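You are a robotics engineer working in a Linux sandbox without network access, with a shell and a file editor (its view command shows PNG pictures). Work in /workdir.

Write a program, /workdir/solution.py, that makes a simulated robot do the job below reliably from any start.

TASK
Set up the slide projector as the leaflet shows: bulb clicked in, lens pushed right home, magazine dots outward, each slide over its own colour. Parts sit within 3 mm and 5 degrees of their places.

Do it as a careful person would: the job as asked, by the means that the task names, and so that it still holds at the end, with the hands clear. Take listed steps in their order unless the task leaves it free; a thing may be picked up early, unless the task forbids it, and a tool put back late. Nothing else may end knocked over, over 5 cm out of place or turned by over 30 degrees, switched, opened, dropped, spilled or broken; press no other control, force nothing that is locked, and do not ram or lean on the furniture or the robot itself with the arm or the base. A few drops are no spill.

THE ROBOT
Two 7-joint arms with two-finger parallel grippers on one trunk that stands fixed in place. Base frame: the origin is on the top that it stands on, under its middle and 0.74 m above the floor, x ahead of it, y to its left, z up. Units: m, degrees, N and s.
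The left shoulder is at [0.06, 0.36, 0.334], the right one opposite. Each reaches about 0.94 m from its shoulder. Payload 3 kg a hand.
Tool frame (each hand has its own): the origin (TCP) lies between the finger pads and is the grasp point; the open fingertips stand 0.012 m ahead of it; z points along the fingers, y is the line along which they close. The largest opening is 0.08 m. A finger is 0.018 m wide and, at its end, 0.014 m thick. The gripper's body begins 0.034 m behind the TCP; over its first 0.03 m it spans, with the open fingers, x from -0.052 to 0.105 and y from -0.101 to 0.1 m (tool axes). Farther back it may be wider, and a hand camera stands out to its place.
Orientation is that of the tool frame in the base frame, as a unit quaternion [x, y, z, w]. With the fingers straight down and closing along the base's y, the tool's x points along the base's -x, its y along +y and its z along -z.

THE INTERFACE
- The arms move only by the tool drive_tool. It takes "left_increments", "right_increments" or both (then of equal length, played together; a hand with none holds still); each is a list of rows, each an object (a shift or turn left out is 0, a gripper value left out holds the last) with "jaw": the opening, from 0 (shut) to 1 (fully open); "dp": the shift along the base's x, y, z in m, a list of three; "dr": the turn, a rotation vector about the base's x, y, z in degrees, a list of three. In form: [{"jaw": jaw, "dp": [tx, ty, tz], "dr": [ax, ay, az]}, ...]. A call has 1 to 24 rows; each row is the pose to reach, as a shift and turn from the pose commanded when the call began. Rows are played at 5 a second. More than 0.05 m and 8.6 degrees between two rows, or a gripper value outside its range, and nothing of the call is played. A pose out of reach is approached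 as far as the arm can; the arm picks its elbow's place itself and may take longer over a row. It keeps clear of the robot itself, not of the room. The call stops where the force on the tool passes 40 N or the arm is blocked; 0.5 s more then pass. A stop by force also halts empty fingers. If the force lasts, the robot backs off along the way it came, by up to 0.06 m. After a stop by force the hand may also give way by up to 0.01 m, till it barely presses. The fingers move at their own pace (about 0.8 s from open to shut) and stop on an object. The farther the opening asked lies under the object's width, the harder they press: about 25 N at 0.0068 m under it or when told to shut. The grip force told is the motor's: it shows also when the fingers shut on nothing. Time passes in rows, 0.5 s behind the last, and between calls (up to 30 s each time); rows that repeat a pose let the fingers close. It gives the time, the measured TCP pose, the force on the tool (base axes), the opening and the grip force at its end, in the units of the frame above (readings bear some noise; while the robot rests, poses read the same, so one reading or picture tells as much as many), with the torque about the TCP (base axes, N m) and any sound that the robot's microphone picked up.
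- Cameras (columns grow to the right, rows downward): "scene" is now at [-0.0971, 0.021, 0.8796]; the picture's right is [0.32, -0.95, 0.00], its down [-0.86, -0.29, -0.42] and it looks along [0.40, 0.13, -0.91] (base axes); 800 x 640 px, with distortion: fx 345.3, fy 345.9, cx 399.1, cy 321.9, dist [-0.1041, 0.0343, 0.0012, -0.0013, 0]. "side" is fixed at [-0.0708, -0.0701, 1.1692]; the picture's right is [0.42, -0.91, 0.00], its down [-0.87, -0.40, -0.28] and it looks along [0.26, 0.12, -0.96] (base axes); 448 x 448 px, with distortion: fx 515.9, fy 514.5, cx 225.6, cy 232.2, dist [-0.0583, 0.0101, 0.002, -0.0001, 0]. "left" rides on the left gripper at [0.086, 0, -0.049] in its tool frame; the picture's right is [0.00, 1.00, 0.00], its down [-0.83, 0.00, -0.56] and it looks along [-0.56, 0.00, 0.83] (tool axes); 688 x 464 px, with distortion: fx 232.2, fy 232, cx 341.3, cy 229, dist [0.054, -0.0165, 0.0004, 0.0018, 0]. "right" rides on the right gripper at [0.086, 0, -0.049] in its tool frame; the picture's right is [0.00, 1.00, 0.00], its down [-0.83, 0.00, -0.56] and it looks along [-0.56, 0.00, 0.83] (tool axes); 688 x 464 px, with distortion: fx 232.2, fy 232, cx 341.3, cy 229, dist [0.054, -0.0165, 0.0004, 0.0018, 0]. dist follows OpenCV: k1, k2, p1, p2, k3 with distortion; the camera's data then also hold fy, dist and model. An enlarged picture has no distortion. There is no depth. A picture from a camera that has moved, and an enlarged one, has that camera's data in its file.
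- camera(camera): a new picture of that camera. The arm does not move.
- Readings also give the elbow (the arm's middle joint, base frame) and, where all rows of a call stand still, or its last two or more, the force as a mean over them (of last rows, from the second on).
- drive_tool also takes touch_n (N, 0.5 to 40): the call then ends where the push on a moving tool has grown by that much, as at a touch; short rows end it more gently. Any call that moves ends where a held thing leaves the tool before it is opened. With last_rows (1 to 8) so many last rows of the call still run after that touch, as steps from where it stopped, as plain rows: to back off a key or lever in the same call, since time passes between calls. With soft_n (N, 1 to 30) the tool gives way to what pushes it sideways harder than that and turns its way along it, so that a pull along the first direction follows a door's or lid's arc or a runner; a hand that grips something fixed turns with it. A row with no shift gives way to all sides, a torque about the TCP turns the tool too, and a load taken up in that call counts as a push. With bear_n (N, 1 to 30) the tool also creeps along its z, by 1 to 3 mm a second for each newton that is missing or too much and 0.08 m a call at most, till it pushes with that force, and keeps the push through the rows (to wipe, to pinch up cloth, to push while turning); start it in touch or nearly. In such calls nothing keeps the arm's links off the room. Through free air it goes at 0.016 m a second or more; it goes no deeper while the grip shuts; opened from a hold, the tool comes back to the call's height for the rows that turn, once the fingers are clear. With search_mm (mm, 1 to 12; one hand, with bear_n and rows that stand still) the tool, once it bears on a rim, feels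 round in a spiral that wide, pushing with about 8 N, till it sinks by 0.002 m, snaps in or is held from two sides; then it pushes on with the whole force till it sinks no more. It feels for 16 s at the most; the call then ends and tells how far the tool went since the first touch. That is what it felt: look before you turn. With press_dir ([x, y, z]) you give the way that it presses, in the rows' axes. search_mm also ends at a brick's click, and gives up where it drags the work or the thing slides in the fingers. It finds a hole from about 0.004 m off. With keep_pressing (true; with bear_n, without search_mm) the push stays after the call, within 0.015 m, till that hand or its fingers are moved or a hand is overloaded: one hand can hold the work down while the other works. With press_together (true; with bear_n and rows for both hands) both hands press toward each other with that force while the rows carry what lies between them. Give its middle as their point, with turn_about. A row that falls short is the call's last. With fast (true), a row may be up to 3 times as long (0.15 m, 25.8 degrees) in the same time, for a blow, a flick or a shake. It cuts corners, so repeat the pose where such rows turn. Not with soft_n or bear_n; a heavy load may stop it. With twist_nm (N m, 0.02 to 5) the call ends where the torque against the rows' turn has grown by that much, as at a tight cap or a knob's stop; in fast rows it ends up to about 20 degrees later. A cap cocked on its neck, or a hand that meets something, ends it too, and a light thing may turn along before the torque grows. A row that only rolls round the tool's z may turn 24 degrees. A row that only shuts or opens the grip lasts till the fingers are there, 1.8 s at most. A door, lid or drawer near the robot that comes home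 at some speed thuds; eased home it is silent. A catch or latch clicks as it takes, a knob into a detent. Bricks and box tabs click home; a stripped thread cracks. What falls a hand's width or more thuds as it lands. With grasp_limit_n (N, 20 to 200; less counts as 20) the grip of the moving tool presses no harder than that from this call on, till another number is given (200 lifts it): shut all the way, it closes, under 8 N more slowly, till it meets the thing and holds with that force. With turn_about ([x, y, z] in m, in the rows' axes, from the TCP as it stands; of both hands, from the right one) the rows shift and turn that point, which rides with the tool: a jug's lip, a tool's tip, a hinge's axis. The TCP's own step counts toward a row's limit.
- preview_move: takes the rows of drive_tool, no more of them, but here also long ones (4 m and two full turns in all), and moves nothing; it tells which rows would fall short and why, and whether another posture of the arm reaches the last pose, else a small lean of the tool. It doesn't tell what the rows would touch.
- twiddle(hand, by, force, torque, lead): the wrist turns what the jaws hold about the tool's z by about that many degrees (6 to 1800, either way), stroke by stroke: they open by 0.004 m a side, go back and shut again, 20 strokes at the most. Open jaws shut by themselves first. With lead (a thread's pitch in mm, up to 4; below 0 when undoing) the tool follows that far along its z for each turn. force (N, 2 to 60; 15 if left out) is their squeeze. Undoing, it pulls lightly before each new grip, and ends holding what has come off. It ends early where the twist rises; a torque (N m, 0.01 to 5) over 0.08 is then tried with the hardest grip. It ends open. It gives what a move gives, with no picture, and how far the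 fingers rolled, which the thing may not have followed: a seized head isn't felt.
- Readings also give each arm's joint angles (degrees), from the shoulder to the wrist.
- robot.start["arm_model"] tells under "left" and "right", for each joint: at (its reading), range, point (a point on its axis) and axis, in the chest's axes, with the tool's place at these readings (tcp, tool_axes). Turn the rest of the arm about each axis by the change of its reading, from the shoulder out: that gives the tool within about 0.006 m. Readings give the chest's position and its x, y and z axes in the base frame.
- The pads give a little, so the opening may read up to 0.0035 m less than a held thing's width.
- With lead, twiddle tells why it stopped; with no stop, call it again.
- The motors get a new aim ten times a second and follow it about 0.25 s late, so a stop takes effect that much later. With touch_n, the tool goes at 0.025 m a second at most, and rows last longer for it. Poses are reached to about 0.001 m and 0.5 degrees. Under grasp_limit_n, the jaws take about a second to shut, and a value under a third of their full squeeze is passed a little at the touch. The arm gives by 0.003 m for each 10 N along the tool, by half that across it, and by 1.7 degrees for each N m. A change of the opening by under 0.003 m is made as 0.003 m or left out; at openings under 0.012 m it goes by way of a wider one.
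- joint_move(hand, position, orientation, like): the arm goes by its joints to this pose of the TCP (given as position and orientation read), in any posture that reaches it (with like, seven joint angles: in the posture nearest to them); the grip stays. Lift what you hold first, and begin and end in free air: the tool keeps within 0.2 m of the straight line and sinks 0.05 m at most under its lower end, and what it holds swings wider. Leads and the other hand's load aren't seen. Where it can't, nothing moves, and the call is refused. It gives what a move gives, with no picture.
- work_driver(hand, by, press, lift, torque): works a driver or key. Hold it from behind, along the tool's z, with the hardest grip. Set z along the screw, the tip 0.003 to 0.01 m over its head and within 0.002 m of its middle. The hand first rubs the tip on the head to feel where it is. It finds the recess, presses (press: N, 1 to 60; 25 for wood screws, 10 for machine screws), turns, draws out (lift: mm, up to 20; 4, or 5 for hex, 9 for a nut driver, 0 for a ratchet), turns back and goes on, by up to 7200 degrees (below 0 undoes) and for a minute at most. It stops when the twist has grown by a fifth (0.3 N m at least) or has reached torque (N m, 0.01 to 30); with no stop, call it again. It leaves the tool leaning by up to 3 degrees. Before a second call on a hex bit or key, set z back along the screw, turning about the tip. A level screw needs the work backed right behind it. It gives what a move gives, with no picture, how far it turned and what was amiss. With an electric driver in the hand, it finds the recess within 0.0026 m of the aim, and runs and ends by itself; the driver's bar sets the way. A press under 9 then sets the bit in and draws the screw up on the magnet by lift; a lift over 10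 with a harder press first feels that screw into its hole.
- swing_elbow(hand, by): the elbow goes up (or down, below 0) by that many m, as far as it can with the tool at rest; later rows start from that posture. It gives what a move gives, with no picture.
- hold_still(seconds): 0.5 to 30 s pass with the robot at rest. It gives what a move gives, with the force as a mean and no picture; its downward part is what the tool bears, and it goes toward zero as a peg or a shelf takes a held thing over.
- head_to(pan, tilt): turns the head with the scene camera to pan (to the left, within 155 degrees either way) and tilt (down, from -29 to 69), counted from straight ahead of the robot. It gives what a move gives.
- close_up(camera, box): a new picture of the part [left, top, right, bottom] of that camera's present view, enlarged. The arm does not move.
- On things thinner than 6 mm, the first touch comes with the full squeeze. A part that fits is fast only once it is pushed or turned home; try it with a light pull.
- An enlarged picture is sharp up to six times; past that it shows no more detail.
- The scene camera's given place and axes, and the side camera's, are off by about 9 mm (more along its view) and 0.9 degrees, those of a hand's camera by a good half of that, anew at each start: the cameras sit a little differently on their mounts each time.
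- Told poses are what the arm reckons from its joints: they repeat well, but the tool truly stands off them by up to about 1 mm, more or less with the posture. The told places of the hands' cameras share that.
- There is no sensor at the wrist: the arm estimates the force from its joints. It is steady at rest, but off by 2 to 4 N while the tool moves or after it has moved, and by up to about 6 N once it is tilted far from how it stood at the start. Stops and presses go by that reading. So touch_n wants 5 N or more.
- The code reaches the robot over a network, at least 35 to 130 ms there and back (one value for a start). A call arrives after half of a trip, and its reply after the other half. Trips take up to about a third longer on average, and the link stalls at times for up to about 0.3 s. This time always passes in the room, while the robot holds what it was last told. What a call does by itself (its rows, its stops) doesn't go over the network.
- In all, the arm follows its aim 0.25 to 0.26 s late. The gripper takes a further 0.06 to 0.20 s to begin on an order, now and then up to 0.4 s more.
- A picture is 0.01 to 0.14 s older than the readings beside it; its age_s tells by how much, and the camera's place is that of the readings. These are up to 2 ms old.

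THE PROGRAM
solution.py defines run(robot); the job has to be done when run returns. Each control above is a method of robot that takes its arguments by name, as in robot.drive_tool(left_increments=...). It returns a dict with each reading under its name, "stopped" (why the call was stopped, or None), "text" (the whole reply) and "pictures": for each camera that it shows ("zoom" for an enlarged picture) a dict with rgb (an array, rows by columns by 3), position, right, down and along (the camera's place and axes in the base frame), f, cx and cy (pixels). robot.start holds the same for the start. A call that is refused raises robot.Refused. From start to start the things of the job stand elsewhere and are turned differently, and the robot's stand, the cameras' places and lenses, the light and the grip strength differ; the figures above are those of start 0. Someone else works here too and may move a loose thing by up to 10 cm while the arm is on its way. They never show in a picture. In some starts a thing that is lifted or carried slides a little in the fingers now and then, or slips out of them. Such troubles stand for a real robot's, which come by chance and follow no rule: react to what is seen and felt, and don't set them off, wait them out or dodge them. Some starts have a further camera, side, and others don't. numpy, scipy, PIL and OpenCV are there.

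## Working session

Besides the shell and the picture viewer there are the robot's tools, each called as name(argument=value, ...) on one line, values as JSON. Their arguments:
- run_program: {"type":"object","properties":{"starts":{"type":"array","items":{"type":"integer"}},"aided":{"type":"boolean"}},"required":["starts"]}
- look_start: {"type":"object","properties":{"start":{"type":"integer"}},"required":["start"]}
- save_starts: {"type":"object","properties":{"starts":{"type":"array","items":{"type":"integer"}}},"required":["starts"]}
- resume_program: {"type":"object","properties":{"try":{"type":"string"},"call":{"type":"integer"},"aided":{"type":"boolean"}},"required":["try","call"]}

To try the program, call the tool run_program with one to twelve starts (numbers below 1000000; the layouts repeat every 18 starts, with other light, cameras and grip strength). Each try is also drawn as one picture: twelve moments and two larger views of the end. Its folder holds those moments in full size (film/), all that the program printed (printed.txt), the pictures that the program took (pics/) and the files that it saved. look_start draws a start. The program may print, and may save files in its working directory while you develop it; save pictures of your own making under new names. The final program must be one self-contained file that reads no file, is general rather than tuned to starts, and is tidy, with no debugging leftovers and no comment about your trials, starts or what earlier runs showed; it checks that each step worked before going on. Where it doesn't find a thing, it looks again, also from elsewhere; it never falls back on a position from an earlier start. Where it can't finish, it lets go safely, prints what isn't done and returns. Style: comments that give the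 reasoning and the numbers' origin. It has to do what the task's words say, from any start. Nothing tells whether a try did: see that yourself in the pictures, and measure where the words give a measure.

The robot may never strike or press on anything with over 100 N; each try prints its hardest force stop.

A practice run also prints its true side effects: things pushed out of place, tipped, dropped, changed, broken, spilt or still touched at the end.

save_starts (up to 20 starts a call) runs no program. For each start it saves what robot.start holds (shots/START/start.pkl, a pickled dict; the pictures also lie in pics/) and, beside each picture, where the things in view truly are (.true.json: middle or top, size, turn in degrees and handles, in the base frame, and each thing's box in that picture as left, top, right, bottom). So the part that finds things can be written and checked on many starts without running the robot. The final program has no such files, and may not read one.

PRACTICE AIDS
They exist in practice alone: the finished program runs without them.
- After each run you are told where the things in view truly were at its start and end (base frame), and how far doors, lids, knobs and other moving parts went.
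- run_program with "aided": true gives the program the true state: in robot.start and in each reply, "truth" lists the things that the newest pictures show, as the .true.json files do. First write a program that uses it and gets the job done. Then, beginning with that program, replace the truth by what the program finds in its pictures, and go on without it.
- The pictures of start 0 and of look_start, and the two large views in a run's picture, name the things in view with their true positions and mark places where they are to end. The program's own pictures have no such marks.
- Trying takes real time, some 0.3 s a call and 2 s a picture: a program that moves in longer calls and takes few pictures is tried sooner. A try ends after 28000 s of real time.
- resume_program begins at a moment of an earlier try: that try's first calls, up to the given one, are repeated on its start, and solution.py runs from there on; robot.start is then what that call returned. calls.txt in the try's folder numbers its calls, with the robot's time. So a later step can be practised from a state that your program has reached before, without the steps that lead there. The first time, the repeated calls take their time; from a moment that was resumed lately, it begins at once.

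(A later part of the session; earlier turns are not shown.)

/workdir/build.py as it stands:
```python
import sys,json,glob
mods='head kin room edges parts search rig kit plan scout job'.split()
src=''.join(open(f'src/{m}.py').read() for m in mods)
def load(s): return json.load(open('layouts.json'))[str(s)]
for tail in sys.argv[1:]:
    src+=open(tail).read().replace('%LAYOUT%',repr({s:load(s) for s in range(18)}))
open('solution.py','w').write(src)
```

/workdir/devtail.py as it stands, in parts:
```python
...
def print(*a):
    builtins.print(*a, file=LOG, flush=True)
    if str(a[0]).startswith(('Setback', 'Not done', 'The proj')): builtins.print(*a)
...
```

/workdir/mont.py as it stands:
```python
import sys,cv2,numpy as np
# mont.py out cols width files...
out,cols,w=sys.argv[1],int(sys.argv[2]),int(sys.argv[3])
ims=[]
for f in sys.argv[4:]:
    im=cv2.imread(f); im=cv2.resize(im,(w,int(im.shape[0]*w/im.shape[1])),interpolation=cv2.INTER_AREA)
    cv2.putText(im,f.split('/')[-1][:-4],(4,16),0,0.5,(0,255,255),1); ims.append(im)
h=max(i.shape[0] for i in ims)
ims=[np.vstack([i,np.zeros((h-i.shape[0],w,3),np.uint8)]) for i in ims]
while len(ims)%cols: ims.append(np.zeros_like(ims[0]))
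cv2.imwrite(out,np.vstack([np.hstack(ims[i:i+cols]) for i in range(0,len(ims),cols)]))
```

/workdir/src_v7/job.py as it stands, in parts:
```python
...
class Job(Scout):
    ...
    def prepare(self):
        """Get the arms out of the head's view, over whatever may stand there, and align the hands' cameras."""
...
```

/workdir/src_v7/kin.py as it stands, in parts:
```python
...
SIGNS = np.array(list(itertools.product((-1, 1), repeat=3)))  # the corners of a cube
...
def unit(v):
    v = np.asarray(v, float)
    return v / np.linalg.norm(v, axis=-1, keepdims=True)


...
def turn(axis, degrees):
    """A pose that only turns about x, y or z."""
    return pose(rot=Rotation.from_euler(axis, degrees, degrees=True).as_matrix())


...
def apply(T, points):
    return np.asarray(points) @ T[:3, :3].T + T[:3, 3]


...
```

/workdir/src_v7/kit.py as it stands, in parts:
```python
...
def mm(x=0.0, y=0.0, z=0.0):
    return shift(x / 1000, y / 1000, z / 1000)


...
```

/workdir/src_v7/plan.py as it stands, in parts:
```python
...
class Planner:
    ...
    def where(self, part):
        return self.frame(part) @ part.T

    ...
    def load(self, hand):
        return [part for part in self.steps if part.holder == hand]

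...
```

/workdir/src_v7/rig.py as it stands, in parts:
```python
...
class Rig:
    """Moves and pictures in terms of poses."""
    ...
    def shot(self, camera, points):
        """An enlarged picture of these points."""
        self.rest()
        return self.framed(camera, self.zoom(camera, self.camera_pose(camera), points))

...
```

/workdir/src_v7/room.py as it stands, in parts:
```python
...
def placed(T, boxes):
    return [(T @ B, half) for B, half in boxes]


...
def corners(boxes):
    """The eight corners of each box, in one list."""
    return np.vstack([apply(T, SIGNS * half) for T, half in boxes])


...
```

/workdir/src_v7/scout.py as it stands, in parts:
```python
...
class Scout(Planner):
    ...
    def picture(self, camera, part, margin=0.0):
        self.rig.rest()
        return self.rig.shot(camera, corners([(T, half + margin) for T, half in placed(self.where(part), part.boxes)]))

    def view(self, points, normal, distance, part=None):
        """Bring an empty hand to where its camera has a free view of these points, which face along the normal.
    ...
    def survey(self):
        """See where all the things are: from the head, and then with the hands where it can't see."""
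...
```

run_program(starts=[612,613,614,615,616,617,618,619,620], aided=false)

```text
start 612: the program ran to its end; ended at 805 s after 507 calls; force stops 0; side effects: none; picture: runs/071_start612/film.png
truly, at the start (base frame, m): slide projector middle [0.215, 0.152, 0.059], turned -6.0 degrees; condenser lens middle [0.21, 0.4, 0.03], turned -82.0 degrees; heat filter middle [0.216, 0.356, 0.03], turned -82.0 degrees; lamp house cover middle [0.343, 0.424, 0.048], turned -12.0 degrees; projection lens middle [0.347, -0.053, 0.028], turned -145.0 degrees; slide magazine middle [0.382, -0.212, 0.014], turned 105.0 degrees; red slide middle [0.189, -0.155, 0.029], turned -62.0 degrees; white slide middle [0.138, -0.06, 0.029], turned -62.0 degrees; blue slide middle [0.206, -0.187, 0.029], turned -62.0 degrees; yellow slide middle [0.155, -0.092, 0.029], turned -62.0 degrees; green slide middle [0.172, -0.124, 0.029], turned -62.0 degrees; projector bulb middle [0.315, 0.535, 0.014], turned 85.0 degrees; glass rack middle [0.213, 0.378, 0.01], turned -82.0 degrees; lamp block middle [0.21, 0.495, 0.01], turned -90.0 degrees
truly, at the end (base frame, m): slide projector middle [0.215, 0.152, 0.059], turned -6.0 degrees; condenser lens middle [0.166, 0.199, 0.084], turned 173.0 degrees; heat filter middle [0.202, 0.197, 0.084], turned -6.0 degrees; lamp house cover middle [0.165, 0.2, 0.098], turned 174.0 degrees; projection lens middle [0.294, 0.186, 0.083], turned -6.0 degrees; slide magazine middle [0.209, 0.098, 0.064], turned -6.0 degrees; red slide middle [0.166, 0.103, 0.079], turned -6.0 degrees; white slide middle [0.187, 0.101, 0.079], turned -6.0 degrees; blue slide middle [0.209, 0.097, 0.079], turned -6.0 degrees; yellow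 slide middle [0.231, 0.095, 0.079], turned -6.0 degrees; green slide middle [0.252, 0.093, 0.079], turned -6.0 degrees; projector bulb middle [0.127, 0.204, 0.088], turned -56.0 degrees; lamp block middle [0.21, 0.495, 0.01], turned -90.0 degrees
Setback: something is in the way of the fingers at the magazine.
The projector is set up.

start 613: the program ran to its end; ended at 686 s after 473 calls; force stops 0; side effects: none; picture: runs/071_start613/film.png
truly, at the start (base frame, m): slide projector middle [0.288, 0.007, 0.059], turned -74.0 degrees; condenser lens middle [0.256, 0.244, 0.03], turned -93.0 degrees; heat filter middle [0.254, 0.2, 0.03], turned -93.0 degrees; lamp house cover middle [0.367, 0.328, 0.048], turned -89.0 degrees; projection lens middle [0.357, -0.192, 0.023], turned 94.0 degrees; slide magazine middle [0.385, -0.448, 0.014], turned 116.0 degrees; red slide middle [0.262, -0.343, 0.029], turned -71.0 degrees; white slide middle [0.226, -0.242, 0.029], turned -71.0 degrees; blue slide middle [0.274, -0.377, 0.029], turned -71.0 degrees; yellow slide middle [0.238, -0.276, 0.029], turned -71.0 degrees; green slide middle [0.25, -0.31, 0.029], turned -71.0 degrees; projector bulb middle [0.176, 0.28, 0.014], turned 34.0 degrees; leaflet middle [0.588, -0.028, 0.133], turned -88.0 degrees; lens cradle middle [0.425, -0.225, 0.008], turned -90.0 degrees; slide rack middle [0.25, -0.31, 0.009], turned -71.0 degrees
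truly, at the end (base frame, m): slide projector middle [0.288, 0.007, 0.059], turned -74.0 degrees; condenser lens middle [0.314, 0.07, 0.084], turned -74.0 degrees; heat filter middle [0.324, 0.036, 0.084], turned -74.0 degrees; lamp house cover middle [0.313, 0.072, 0.098], turned -75.0 degrees; projection lens middle [0.349, -0.054, 0.083], turned -75.0 degrees; slide magazine middle [0.236, -0.008, 0.064], turned -75.0 degrees; red slide middle [0.225, 0.034, 0.079], turned -75.0 degrees; white slide middle [0.229, 0.013, 0.079], turned -75.0 degrees; blue slide middle [0.236, -0.009, 0.079], turned -75.0 degrees; yellow slide middle [0.242, -0.029, 0.079], turned -75.0 degrees; green slide middle [0.248, -0.05, 0.079], turned -75.0 degrees; projector bulb middle [0.303, 0.108, 0.088], turned 48.0 degrees
Setback: the left arm would come too near the robot.
The projector is set up.

start 614: the program ran to its end; ended at 778 s after 521 calls; force stops 0; side effects: none; picture: runs/071_start614/film.png
truly, at the start (base frame, m): slide projector middle [0.271, 0.219, 0.059], turned -100.0 degrees; condenser lens middle [0.188, 0.45, 0.03], turned -85.0 degrees; heat filter middle [0.193, 0.406, 0.03], turned -85.0 degrees; lamp house cover middle [0.405, 0.547, 0.048], turned 1.0 degrees; projection lens middle [0.458, 0.084, 0.023], turned 111.0 degrees; slide magazine middle [0.506, -0.188, 0.014], turned 43.0 degrees; red slide middle [0.167, -0.084, 0.029], turned -103.0 degrees; white slide middle [0.192, 0.021, 0.029], turned -103.0 degrees; blue slide middle [0.159, -0.119, 0.029], turned -103.0 degrees; yellow slide middle [0.184, -0.014, 0.029], turned -103.0 degrees; green slide middle [0.175, -0.049, 0.029], turned -103.0 degrees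; leaflet middle [0.648, 0.183, 0.133], turned -90.0 degrees; lens cradle middle [0.425, -0.025, 0.008], turned -90.0 degrees; lamp block middle [0.26, 0.545, 0.01], turned -90.0 degrees; glass rack middle [0.191, 0.428, 0.01], turned -85.0 degrees
truly, at the end (base frame, m): slide projector middle [0.271, 0.219, 0.059], turned -100.0 degrees; condenser lens middle [0.322, 0.265, 0.084], turned -100.0 degrees; heat filter middle [0.316, 0.229, 0.084], turned -101.0 degrees; lamp house cover middle [0.321, 0.266, 0.098], turned -100.0 degrees; projection lens middle [0.299, 0.138, 0.083], turned -100.0 degrees; slide magazine middle [0.217, 0.229, 0.064], turned -100.0 degrees; red slide middle [0.224, 0.273, 0.079], turned -100.0 degrees; white slide middle [0.221, 0.252, 0.079], turned -100.0 degrees; blue slide middle [0.219, 0.23, 0.079], turned -100.0 degrees; yellow slide middle [0.213, 0.208, 0.079], turned -100.0 degrees; green slide middle [0.209, 0.187, 0.079], turned -100.0 degrees; lamp block middle [0.26, 0.545, 0.01], turned -90.0 degrees; glass rack middle [0.191, 0.428, 0.01], turned -85.0 degrees
The projector is set up.

start 615: the program ran to its end; ended at 688 s after 447 calls; force stops 0; side effects: none; picture: runs/071_start615/film.png
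truly, at the start (base frame, m): slide projector middle [0.331, 0.11, 0.059], turned -107.0 degrees; condenser lens middle [0.188, 0.349, 0.03], turned -57.0 degrees; heat filter middle [0.211, 0.312, 0.03], turned -57.0 degrees; lamp house cover middle [0.44, 0.365, 0.048], turned 116.0 degrees; projection lens middle [0.363, -0.119, 0.028], turned 176.0 degrees; slide magazine middle [0.466, -0.329, 0.014], turned 71.0 degrees; red slide middle [0.209, -0.178, 0.029], turned -120.0 degrees; white slide middle [0.263, -0.084, 0.029], turned -120.0 degrees; blue slide middle [0.191, -0.209, 0.029], turned -120.0 degrees; yellow slide middle [0.245, -0.115, 0.029], turned -120.0 degrees; green slide middle [0.227, -0.147, 0.029], turned -120.0 degrees; projector bulb middle [0.336, 0.467, 0.014], turned -13.0 degrees; leaflet middle [0.641, 0.078, 0.133], turned -94.0 degrees; lamp block middle [0.271, 0.46, 0.01], turned -121.0 degrees; glass rack middle [0.2, 0.33, 0.01], turned -57.0 degrees
truly, at the end (base frame, m): slide projector middle [0.331, 0.11, 0.059], turned -107.0 degrees; condenser lens middle [0.387, 0.15, 0.084], turned -107.0 degrees; heat filter middle [0.377, 0.114, 0.084], turned -107.0 degrees; lamp house cover middle [0.387, 0.151, 0.098], turned 73.0 degrees; projection lens middle [0.349, 0.025, 0.083], turned -107.0 degrees; slide magazine middle [0.28, 0.126, 0.064], turned -108.0 degrees; red slide middle [0.293, 0.168, 0.079], turned -107.0 degrees; white slide middle [0.286, 0.148, 0.079], turned -108.0 degrees; blue slide middle [0.28, 0.126, 0.079], turned -108.0 degrees; yellow slide middle [0.273, 0.105, 0.079], turned -108.0 degrees; green slide middle [0.267, 0.084, 0.079], turned -108.0 degrees; projector bulb middle [0.399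, 0.187, 0.088], turned -27.0 degrees; lamp block middle [0.271, 0.46, 0.01], turned -121.0 degrees
The projector is set up.

start 616: the program ran to its end; ended at 782 s after 521 calls; force stops 0; side effects: none; picture: runs/071_start616/film.png
truly, at the start (base frame, m): slide projector middle [0.2, 0.019, 0.059], turned 10.0 degrees; condenser lens middle [0.218, 0.247, 0.03], turned -104.0 degrees; heat filter middle [0.207, 0.204, 0.03], turned -104.0 degrees; lamp house cover middle [0.321, 0.271, 0.048], turned -89.0 degrees; projection lens middle [0.333, -0.193, 0.03], turned -79.0 degrees; slide magazine middle [0.459, -0.253, 0.014], turned -12.0 degrees; red slide middle [0.241, -0.255, 0.029], turned -73.0 degrees; white slide middle [0.209, -0.152, 0.029], turned -73.0 degrees; blue slide middle [0.251, -0.289, 0.029], turned -73.0 degrees; yellow slide middle [0.22, -0.186, 0.029], turned -73.0 degrees; green slide middle [0.23, -0.22, 0.029], turned -73.0 degrees; projector bulb middle [0.332, 0.445, 0.014], turned 127.0 degrees; leaflet middle [0.519, 0.062, 0.133], turned -90.0 degrees; lens cradle middle [0.334, -0.197, 0.008], turned -79.0 degrees; slide rack middle [0.23, -0.22, 0.009], turned -73.0 degrees
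truly, at the end (base frame, m): slide projector middle [0.2, 0.019, 0.059], turned 10.0 degrees; condenser lens middle [0.14, 0.051, 0.084], turned 10.0 degrees; heat filter middle [0.175, 0.058, 0.084], turned 10.0 degrees; lamp house cover middle [0.139, 0.051, 0.098], turned -170.0 degrees; projection lens middle [0.267, 0.073, 0.083], turned 10.0 degrees; slide magazine middle [0.21, -0.034, 0.064], turned 10.0 degrees; red slide middle [0.167, -0.042, 0.079], turned 10.0 degrees; white slide middle [0.189, -0.038, 0.079], turned 10.0 degrees; blue slide middle [0.21, -0.035, 0.079], turned 10.0 degrees; yellow slide middle [0.232, -0.031, 0.079], turned 10.0 degrees; green slide middle [0.254, -0.026, 0.079], turned 10.0 degrees; projector bulb middle [0.101, 0.044, 0.088], turned 18.0 degrees
Setback: the left arm would come too near the robot.
The projector is set up.

start 617: the program ran to its end; ended at 745 s after 484 calls; force stops 0; side effects: none; picture: runs/071_start617/film.png
truly, at the start (base frame, m): slide projector middle [0.253, -0.03, 0.059], turned 4.0 degrees; condenser lens middle [0.205, 0.253, 0.03], turned -115.0 degrees; heat filter middle [0.186, 0.213, 0.03], turned -115.0 degrees; lamp house cover middle [0.393, 0.203, 0.048], turned -77.0 degrees; projection lens middle [0.518, -0.281, 0.023], turned 64.0 degrees; slide magazine middle [0.409, -0.422, 0.014], turned -63.0 degrees; red slide middle [0.268, -0.293, 0.029], turned -93.0 degrees; white slide middle [0.272, -0.186, 0.029], turned -93.0 degrees; blue slide middle [0.266, -0.329, 0.029], turned -93.0 degrees; yellow slide middle [0.271, -0.222, 0.029], turned -93.0 degrees; green slide middle [0.269, -0.257, 0.029], turned -93.0 degrees; projector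 bulb middle [0.39, 0.379, 0.014], turned 172.0 degrees; leaflet middle [0.627, 0.027, 0.133], turned -95.0 degrees; lens cradle middle [0.425, -0.225, 0.008], turned -90.0 degrees; slide rack middle [0.269, -0.257, 0.009], turned -93.0 degrees
truly, at the end (base frame, m): slide projector middle [0.253, -0.03, 0.059], turned 4.0 degrees; condenser lens middle [0.196, 0.008, 0.084], turned 4.0 degrees; heat filter middle [0.232, 0.01, 0.084], turned 4.0 degrees; lamp house cover middle [0.196, 0.009, 0.098], turned 4.0 degrees; projection lens middle [0.325, 0.018, 0.083], turned 4.0 degrees; slide magazine middle [0.257, -0.083, 0.064], turned 4.0 degrees; red slide middle [0.213, -0.087, 0.079], turned 3.0 degrees; white slide middle [0.235, -0.085, 0.079], turned 4.0 degrees; blue slide middle [0.257, -0.083, 0.079], turned 4.0 degrees; yellow slide middle [0.279, -0.081, 0.079], turned 3.0 degrees; green slide middle [0.301, -0.079, 0.079], turned 3.0 degrees; projector bulb middle [0.157, 0.006, 0.088], turned -28.0 degrees
The projector is set up.

start 618: the program ran to its end; ended at 937 s after 583 calls; force stops 0; side effects: none; picture: runs/071_start618/film.png
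truly, at the start (base frame, m): slide projector middle [0.309, -0.217, 0.059], turned -93.0 degrees; condenser lens middle [0.18, 0.016, 0.03], turned -108.0 degrees; heat filter middle [0.167, -0.026, 0.03], turned -108.0 degrees; lamp house cover middle [0.373, 0.08, 0.048], turned 81.0 degrees; projection lens middle [0.5, -0.444, 0.023], turned 91.0 degrees; slide magazine middle [0.448, -0.571, 0.014], turned 59.0 degrees; red slide middle [0.271, -0.519, 0.029], turned -85.0 degrees; white slide middle [0.261, -0.412, 0.029], turned -85.0 degrees; blue slide middle [0.275, -0.555, 0.029], turned -85.0 degrees; yellow slide middle [0.265, -0.448, 0.029], turned -85.0 degrees; green slide middle [0.268, -0.483, 0.029], turned -85.0 degrees; projector bulb middle [0.111, 0.185, 0.014], turned -165.0 degrees; leaflet middle [0.611, -0.172, 0.133], turned -88.0 degrees; slide rack middle [0.268, -0.483, 0.009], turned -85.0 degrees; lens cradle middle [0.425, -0.425, 0.008], turned -90.0 degrees
truly, at the end (base frame, m): slide projector middle [0.309, -0.217, 0.059], turned -93.0 degrees; condenser lens middle [0.353, -0.165, 0.084], turned -93.0 degrees; heat filter middle [0.352, -0.201, 0.084], turned -93.0 degrees; lamp house cover middle [0.353, -0.163, 0.098], turned 88.0 degrees; projection lens middle [0.347, -0.293, 0.083], turned -92.0 degrees; slide magazine middle [0.255, -0.215, 0.064], turned -92.0 degrees; red slide middle [0.257, -0.171, 0.079], turned -92.0 degrees; white slide middle [0.256, -0.193, 0.079], turned -92.0 degrees; blue slide middle [0.254, -0.214, 0.079], turned -92.0 degrees; yellow slide middle [0.254, -0.237, 0.079], turned -92.0 degrees; green slide middle [0.254, -0.259, 0.079], turned -92.0 degrees; projector bulb middle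 [0.355, -0.126, 0.088], turned 50.0 degrees; slide rack middle [0.268, -0.484, 0.009], turned -85.0 degrees; lens cradle middle [0.425, -0.425, 0.008], turned -90.0 degrees
Setback: the white slide seems to have slipped.
The projector is set up.

start 619: the program ran to its end; ended at 608 s after 417 calls; force stops 0; side effects: none; picture: runs/071_start619/film.png
truly, at the start (base frame, m): slide projector middle [0.233, 0.094, 0.059], turned -25.0 degrees; condenser lens middle [0.298, 0.364, 0.03], turned -112.0 degrees; heat filter middle [0.281, 0.323, 0.03], turned -112.0 degrees; lamp house cover middle [0.445, 0.424, 0.048], turned -27.0 degrees; projection lens middle [0.328, -0.139, 0.03], turned -113.0 degrees; slide magazine middle [0.326, -0.307, 0.014], turned -147.0 degrees; red slide middle [0.177, -0.232, 0.029], turned -77.0 degrees; white slide middle [0.153, -0.126, 0.029], turned -77.0 degrees; blue slide middle [0.185, -0.267, 0.029], turned -77.0 degrees; yellow slide middle [0.161, -0.161, 0.029], turned -77.0 degrees; green slide middle [0.169, -0.196, 0.029], turned -77.0 degrees; projector bulb middle [0.035, 0.508, 0.014], turned -17.0 degrees; leaflet middle [0.531, 0.091, 0.133], turned -96.0 degrees; lens cradle middle [0.327, -0.143, 0.008], turned -113.0 degrees; glass rack middle [0.289, 0.344, 0.01], turned -112.0 degrees
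truly, at the end (base frame, m): slide projector middle [0.233, 0.094, 0.059], turned -25.0 degrees; condenser lens middle [0.202, 0.155, 0.084], turned -25.0 degrees; heat filter middle [0.235, 0.139, 0.084], turned -25.0 degrees; lamp house cover middle [0.2, 0.155, 0.098], turned -25.0 degrees; projection lens middle [0.319, 0.101, 0.083], turned -25.0 degrees; slide magazine middle [0.211, 0.044, 0.064], turned -25.0 degrees; red slide middle [0.171, 0.062, 0.079], turned 155.0 degrees; white slide middle [0.192, 0.054, 0.079], turned -25.0 degrees; blue slide middle [0.211, 0.044, 0.079], turned -25.0 degrees; yellow slide middle [0.232, 0.036, 0.079], turned -24.0 degrees; green slide middle [0.252, 0.025, 0.079], turned -24.0 degrees
The projector is set up.

start 620: the program ran to its end; ended at 629 s after 423 calls; force stops 0; side effects: none; picture: runs/071_start620/film.png
truly, at the start (base frame, m): slide projector middle [0.287, 0.183, 0.059], turned -8.0 degrees; condenser lens middle [0.257, 0.405, 0.03], turned -57.0 degrees; heat filter middle [0.281, 0.368, 0.03], turned -57.0 degrees; lamp house cover middle [0.412, 0.446, 0.048], turned -62.0 degrees; projection lens middle [0.463, -0.007, 0.03], turned -93.0 degrees; slide magazine middle [0.388, -0.141, 0.014], turned 21.0 degrees; red slide middle [0.25, -0.096, 0.029], turned -62.0 degrees; white slide middle [0.199, 0.0, 0.029], turned -62.0 degrees; blue slide middle [0.267, -0.128, 0.029], turned -62.0 degrees; yellow slide middle [0.216, -0.032, 0.029], turned -62.0 degrees; green slide middle [0.233, -0.064, 0.029], turned -62.0 degrees; projector bulb middle [0.136, 0.537, 0.014], turned 153.0 degrees; leaflet middle [0.631, 0.257, 0.133], turned -92.0 degrees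; lens cradle middle [0.463, -0.011, 0.008], turned -93.0 degrees; glass rack middle [0.269, 0.387, 0.01], turned -57.0 degrees; lamp block middle [0.26, 0.545, 0.01], turned -90.0 degrees
truly, at the end (base frame, m): slide projector middle [0.287, 0.183, 0.059], turned -8.0 degrees; condenser lens middle [0.24, 0.233, 0.084], turned -8.0 degrees; heat filter middle [0.275, 0.228, 0.084], turned -8.0 degrees; lamp house cover middle [0.238, 0.232, 0.098], turned -8.0 degrees; projection lens middle [0.367, 0.215, 0.083], turned -8.0 degrees; slide magazine middle [0.279, 0.129, 0.064], turned -8.0 degrees; red slide middle [0.236, 0.135, 0.079], turned -8.0 degrees; white slide middle [0.257, 0.131, 0.079], turned -7.0 degrees; blue slide middle [0.279, 0.128, 0.079], turned -8.0 degrees; yellow slide middle [0.301, 0.126, 0.079], turned -8.0 degrees; green slide middle [0.322, 0.124, 0.079], turned -8.0 degrees; projector bulb middle [0.201, 0.237, 0.088], turned -76.0 degrees; lamp block middle [0.26, 0.545, 0.01], turned -90.0 degrees; glass rack middle [0.269, 0.387, 0.01], turned -57.0 degrees
The projector is set up.
```

```bash
cd /workdir; ls shots/0 shots/0/pics; python3 - <<'EOF'
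import json,glob
f=glob.glob('/workdir/shots/0/pics/*scene.true.json')[0]
d=json.load(open(f))
for t in (d if isinstance(d,list) else d.get('things',d)):
    if any(k in str(t) for k in ('condenser','red slide','cover','leaflet')): print(t)
EOF
python3 -c "
import cv2
for n in ('l017','l021','l025'): print(n,cv2.imread('/workdir/v/'+n+'.png').shape)"
```

```text
shots/0:
pics
start.pkl

shots/0/pics:
000_left.json
000_left.png
000_left.true.json
000_right.json
000_right.png
000_right.true.json
000_scene.json
000_scene.png
000_scene.true.json
000_side.json
000_side.png
000_side.true.json
{'name': 'condenser lens', 'centre': [0.21, 0.4, 0.03], 'size': [0.01, 0.052, 0.052], 'yaw': -82.0, 'tilt': 0, 'foot_top_z': [0.004, 0.056]}
{'name': 'lamp house cover', 'centre': [0.343, 0.424, 0.048], 'size': [0.124, 0.08, 0.096], 'yaw': -12.0, 'tilt': 0, 'foot_top_z': [0.0, 0.096], 'box': [289, 245, 342, 303]}
{'name': 'red slide', 'centre': [0.189, -0.155, 0.029], 'size': [0.003, 0.05, 0.05], 'yaw': -62.0, 'tilt': 0, 'foot_top_z': [0.004, 0.054], 'box': [496, 374, 507, 397]}
l017 (459, 1376, 3)
l021 (459, 1376, 3)
l025 (459, 1376, 3)
```

View /workdir/v/l021.png

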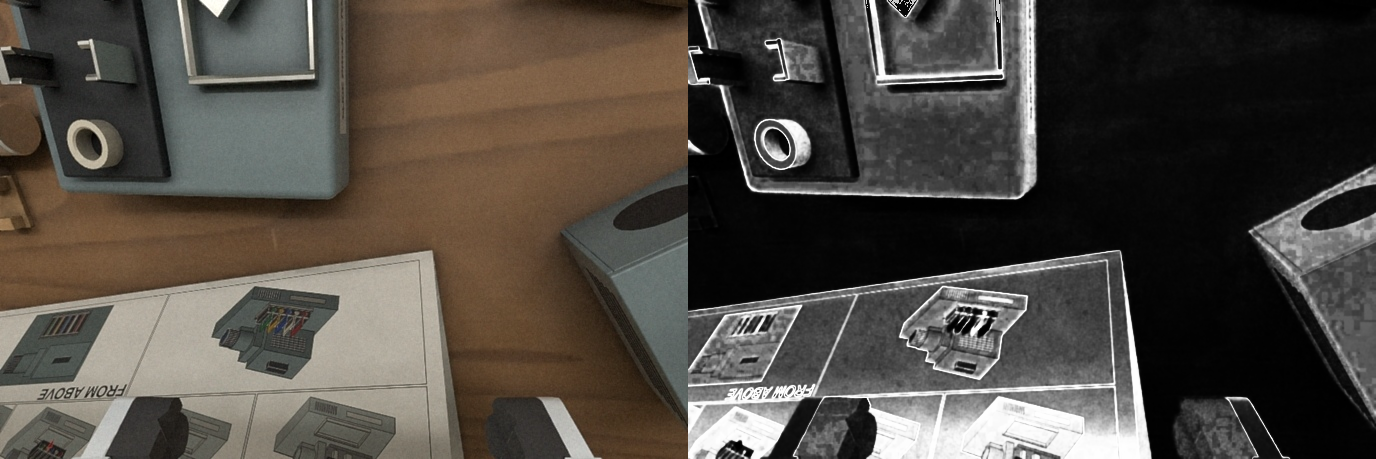

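```bash
cd /workdir; cat > probe3.py <<'EOF'


def run(robot):
    J = Job(Rig(robot)); J.prepare(); J.survey()
    L = J.kit['leaflet']; T = J.where(L); slope = np.degrees(np.arctan2(265, 148.5))
    F = T @ mm(0, -96.5) @ turn('x', slope)
    def save(n, s): cv2.imwrite(n + '.png', np.ascontiguousarray(s.rgb[..., ::-1]))
    for i, (x, y) in enumerate(itertools.product((-105, 105), (220, 135))):
        pts = apply(F, (np.array([x, y, 4]) + SIGNS * [100, 45, 0]) / 1000)
        try:
            h = J.view(pts, F[:3, 2], 0.2, L)
            for k, dx in enumerate((-52, 52)):
                save('leaf%d%d' % (i, k), J.rig.shot(h, apply(F, (np.array([x + dx, y, 4]) + SIGNS * [55, 48, 0]) / 1000)))
        except Setback as e: print(e)
    for n in ('condenser', 'heat filter', 'white slide', 'blue slide'):
        p = J.kit[n]; T = J.where(p)
        for s in (1, -1):
            pts = corners(placed(T, p.boxes))
            try:
                h = J.view(pts, unit(s * T[:3, 0] + 0.5 * Z), 0.15, p)
                save('face_%s%d' % (n.replace(' ', ''), s), J.picture(h, p, 0.004))
            except Setback as e: print(e)
EOF
python3 build.py probe3.py
```

```text
(no output)
```

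run_program(starts=[1], aided=true)

```text
start 1: the program ran to its end; ended at 118 s after 83 calls; force stops 0; side effects: none; picture: runs/072_start1/film.png
truly, at the start (base frame, m): slide projector middle [0.288, 0.007, 0.059], turned -74.0 degrees; condenser lens middle [0.256, 0.244, 0.03], turned -93.0 degrees; heat filter middle [0.254, 0.2, 0.03], turned -93.0 degrees; lamp house cover middle [0.367, 0.328, 0.048], turned -89.0 degrees; projection lens middle [0.357, -0.192, 0.023], turned 94.0 degrees; slide magazine middle [0.385, -0.448, 0.014], turned 116.0 degrees; red slide middle [0.262, -0.343, 0.029], turned -71.0 degrees; white slide middle [0.226, -0.242, 0.029], turned -71.0 degrees; blue slide middle [0.274, -0.377, 0.029], turned -71.0 degrees; yellow slide middle [0.238, -0.276, 0.029], turned -71.0 degrees; green slide middle [0.25, -0.31, 0.029], turned -71.0 degrees; projector bulb middle [0.176, 0.28, 0.014], turned 34.0 degrees; leaflet middle [0.588, -0.028, 0.133], turned -88.0 degrees; lens cradle middle [0.425, -0.225, 0.008], turned -90.0 degrees; slide rack middle [0.25, -0.31, 0.009], turned -71.0 degrees; glass rack middle [0.255, 0.222, 0.01], turned -93.0 degrees
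truly, at the end (base frame, m): slide projector middle [0.288, 0.007, 0.059], turned -74.0 degrees; condenser lens middle [0.256, 0.244, 0.03], turned -93.0 degrees; heat filter middle [0.254, 0.2, 0.03], turned -93.0 degrees; lamp house cover middle [0.367, 0.328, 0.048], turned -89.0 degrees; projection lens middle [0.357, -0.192, 0.023], turned 94.0 degrees; slide magazine middle [0.385, -0.448, 0.014], turned 116.0 degrees; red slide middle [0.262, -0.343, 0.029], turned -71.0 degrees; white slide middle [0.226, -0.242, 0.029], turned -71.0 degrees; blue slide middle [0.274, -0.377, 0.029], turned -71.0 degrees; yellow slide middle [0.238, -0.276, 0.029], turned -71.0 degrees; green slide middle [0.25, -0.31, 0.029], turned -71.0 degrees; projector bulb middle [0.176, 0.28, 0.014], turned 34.0 degrees; slide rack middle [0.25, -0.31, 0.009], turned -71.0 degrees; lens cradle middle [0.425, -0.225, 0.008], turned -90.0 degrees; leaflet middle [0.588, -0.028, 0.133], turned -88.0 degrees
```

```bash
cd /workdir; python3 build.py; d=$(ls -d runs/*_start1 | tail -1); ls $d; python3 mont.py v/a.png 4 470 $d/leaf*.png;  python3 mont.py v/b.png 4 400 $d/face*.png
```

```text
calls.txt
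face_blueslide-1.png
face_blueslide1.png
face_condenser-1.png
face_condenser1.png
face_heatfilter-1.png
face_heatfilter1.png
face_whiteslide-1.png
face_whiteslide1.png
film
film.png
leaf00.png
leaf01.png
leaf10.png
leaf11.png
leaf20.png
leaf21.png
leaf30.png
leaf31.png
pics
printed.txt
solution.py
```

View /workdir/v/a.png

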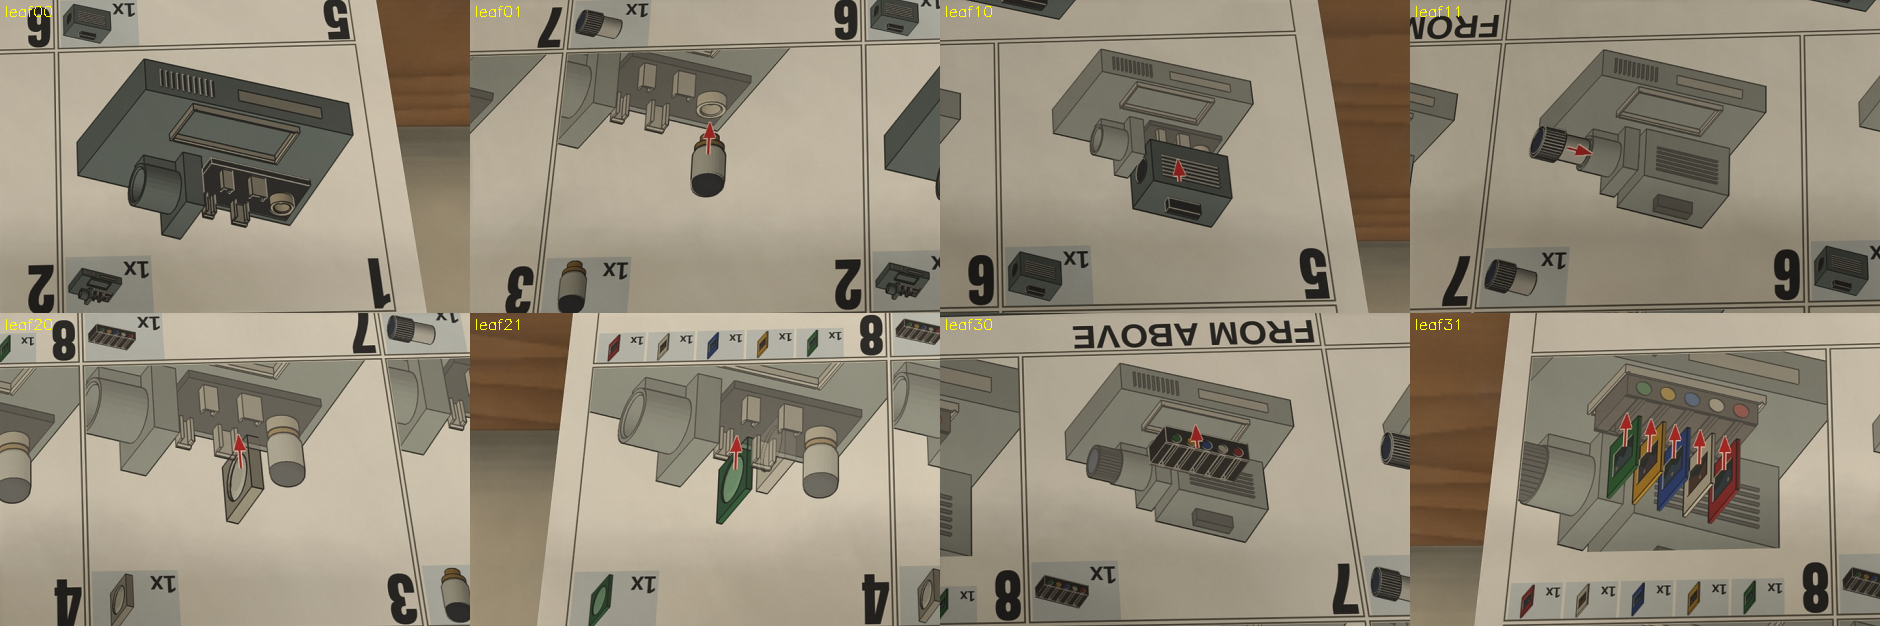

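View /workdir/v/b.png

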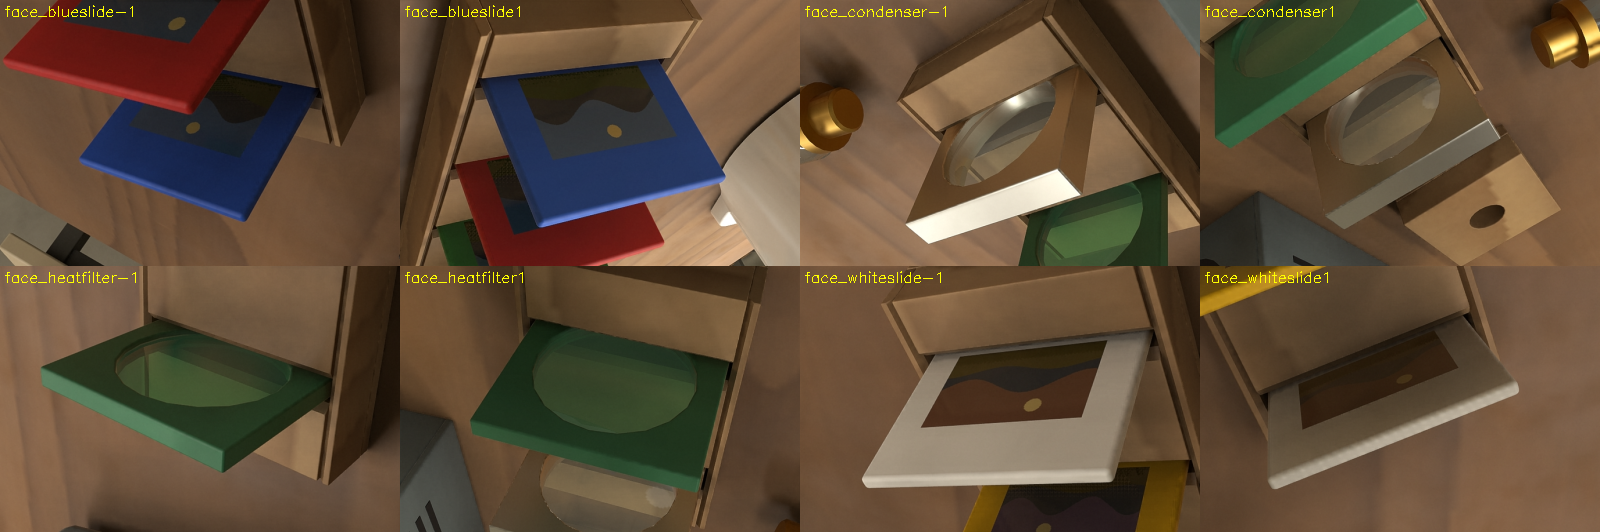

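```bash
cd /workdir; cmp solution.py cand_v7.py && echo same
```

```text
same
```

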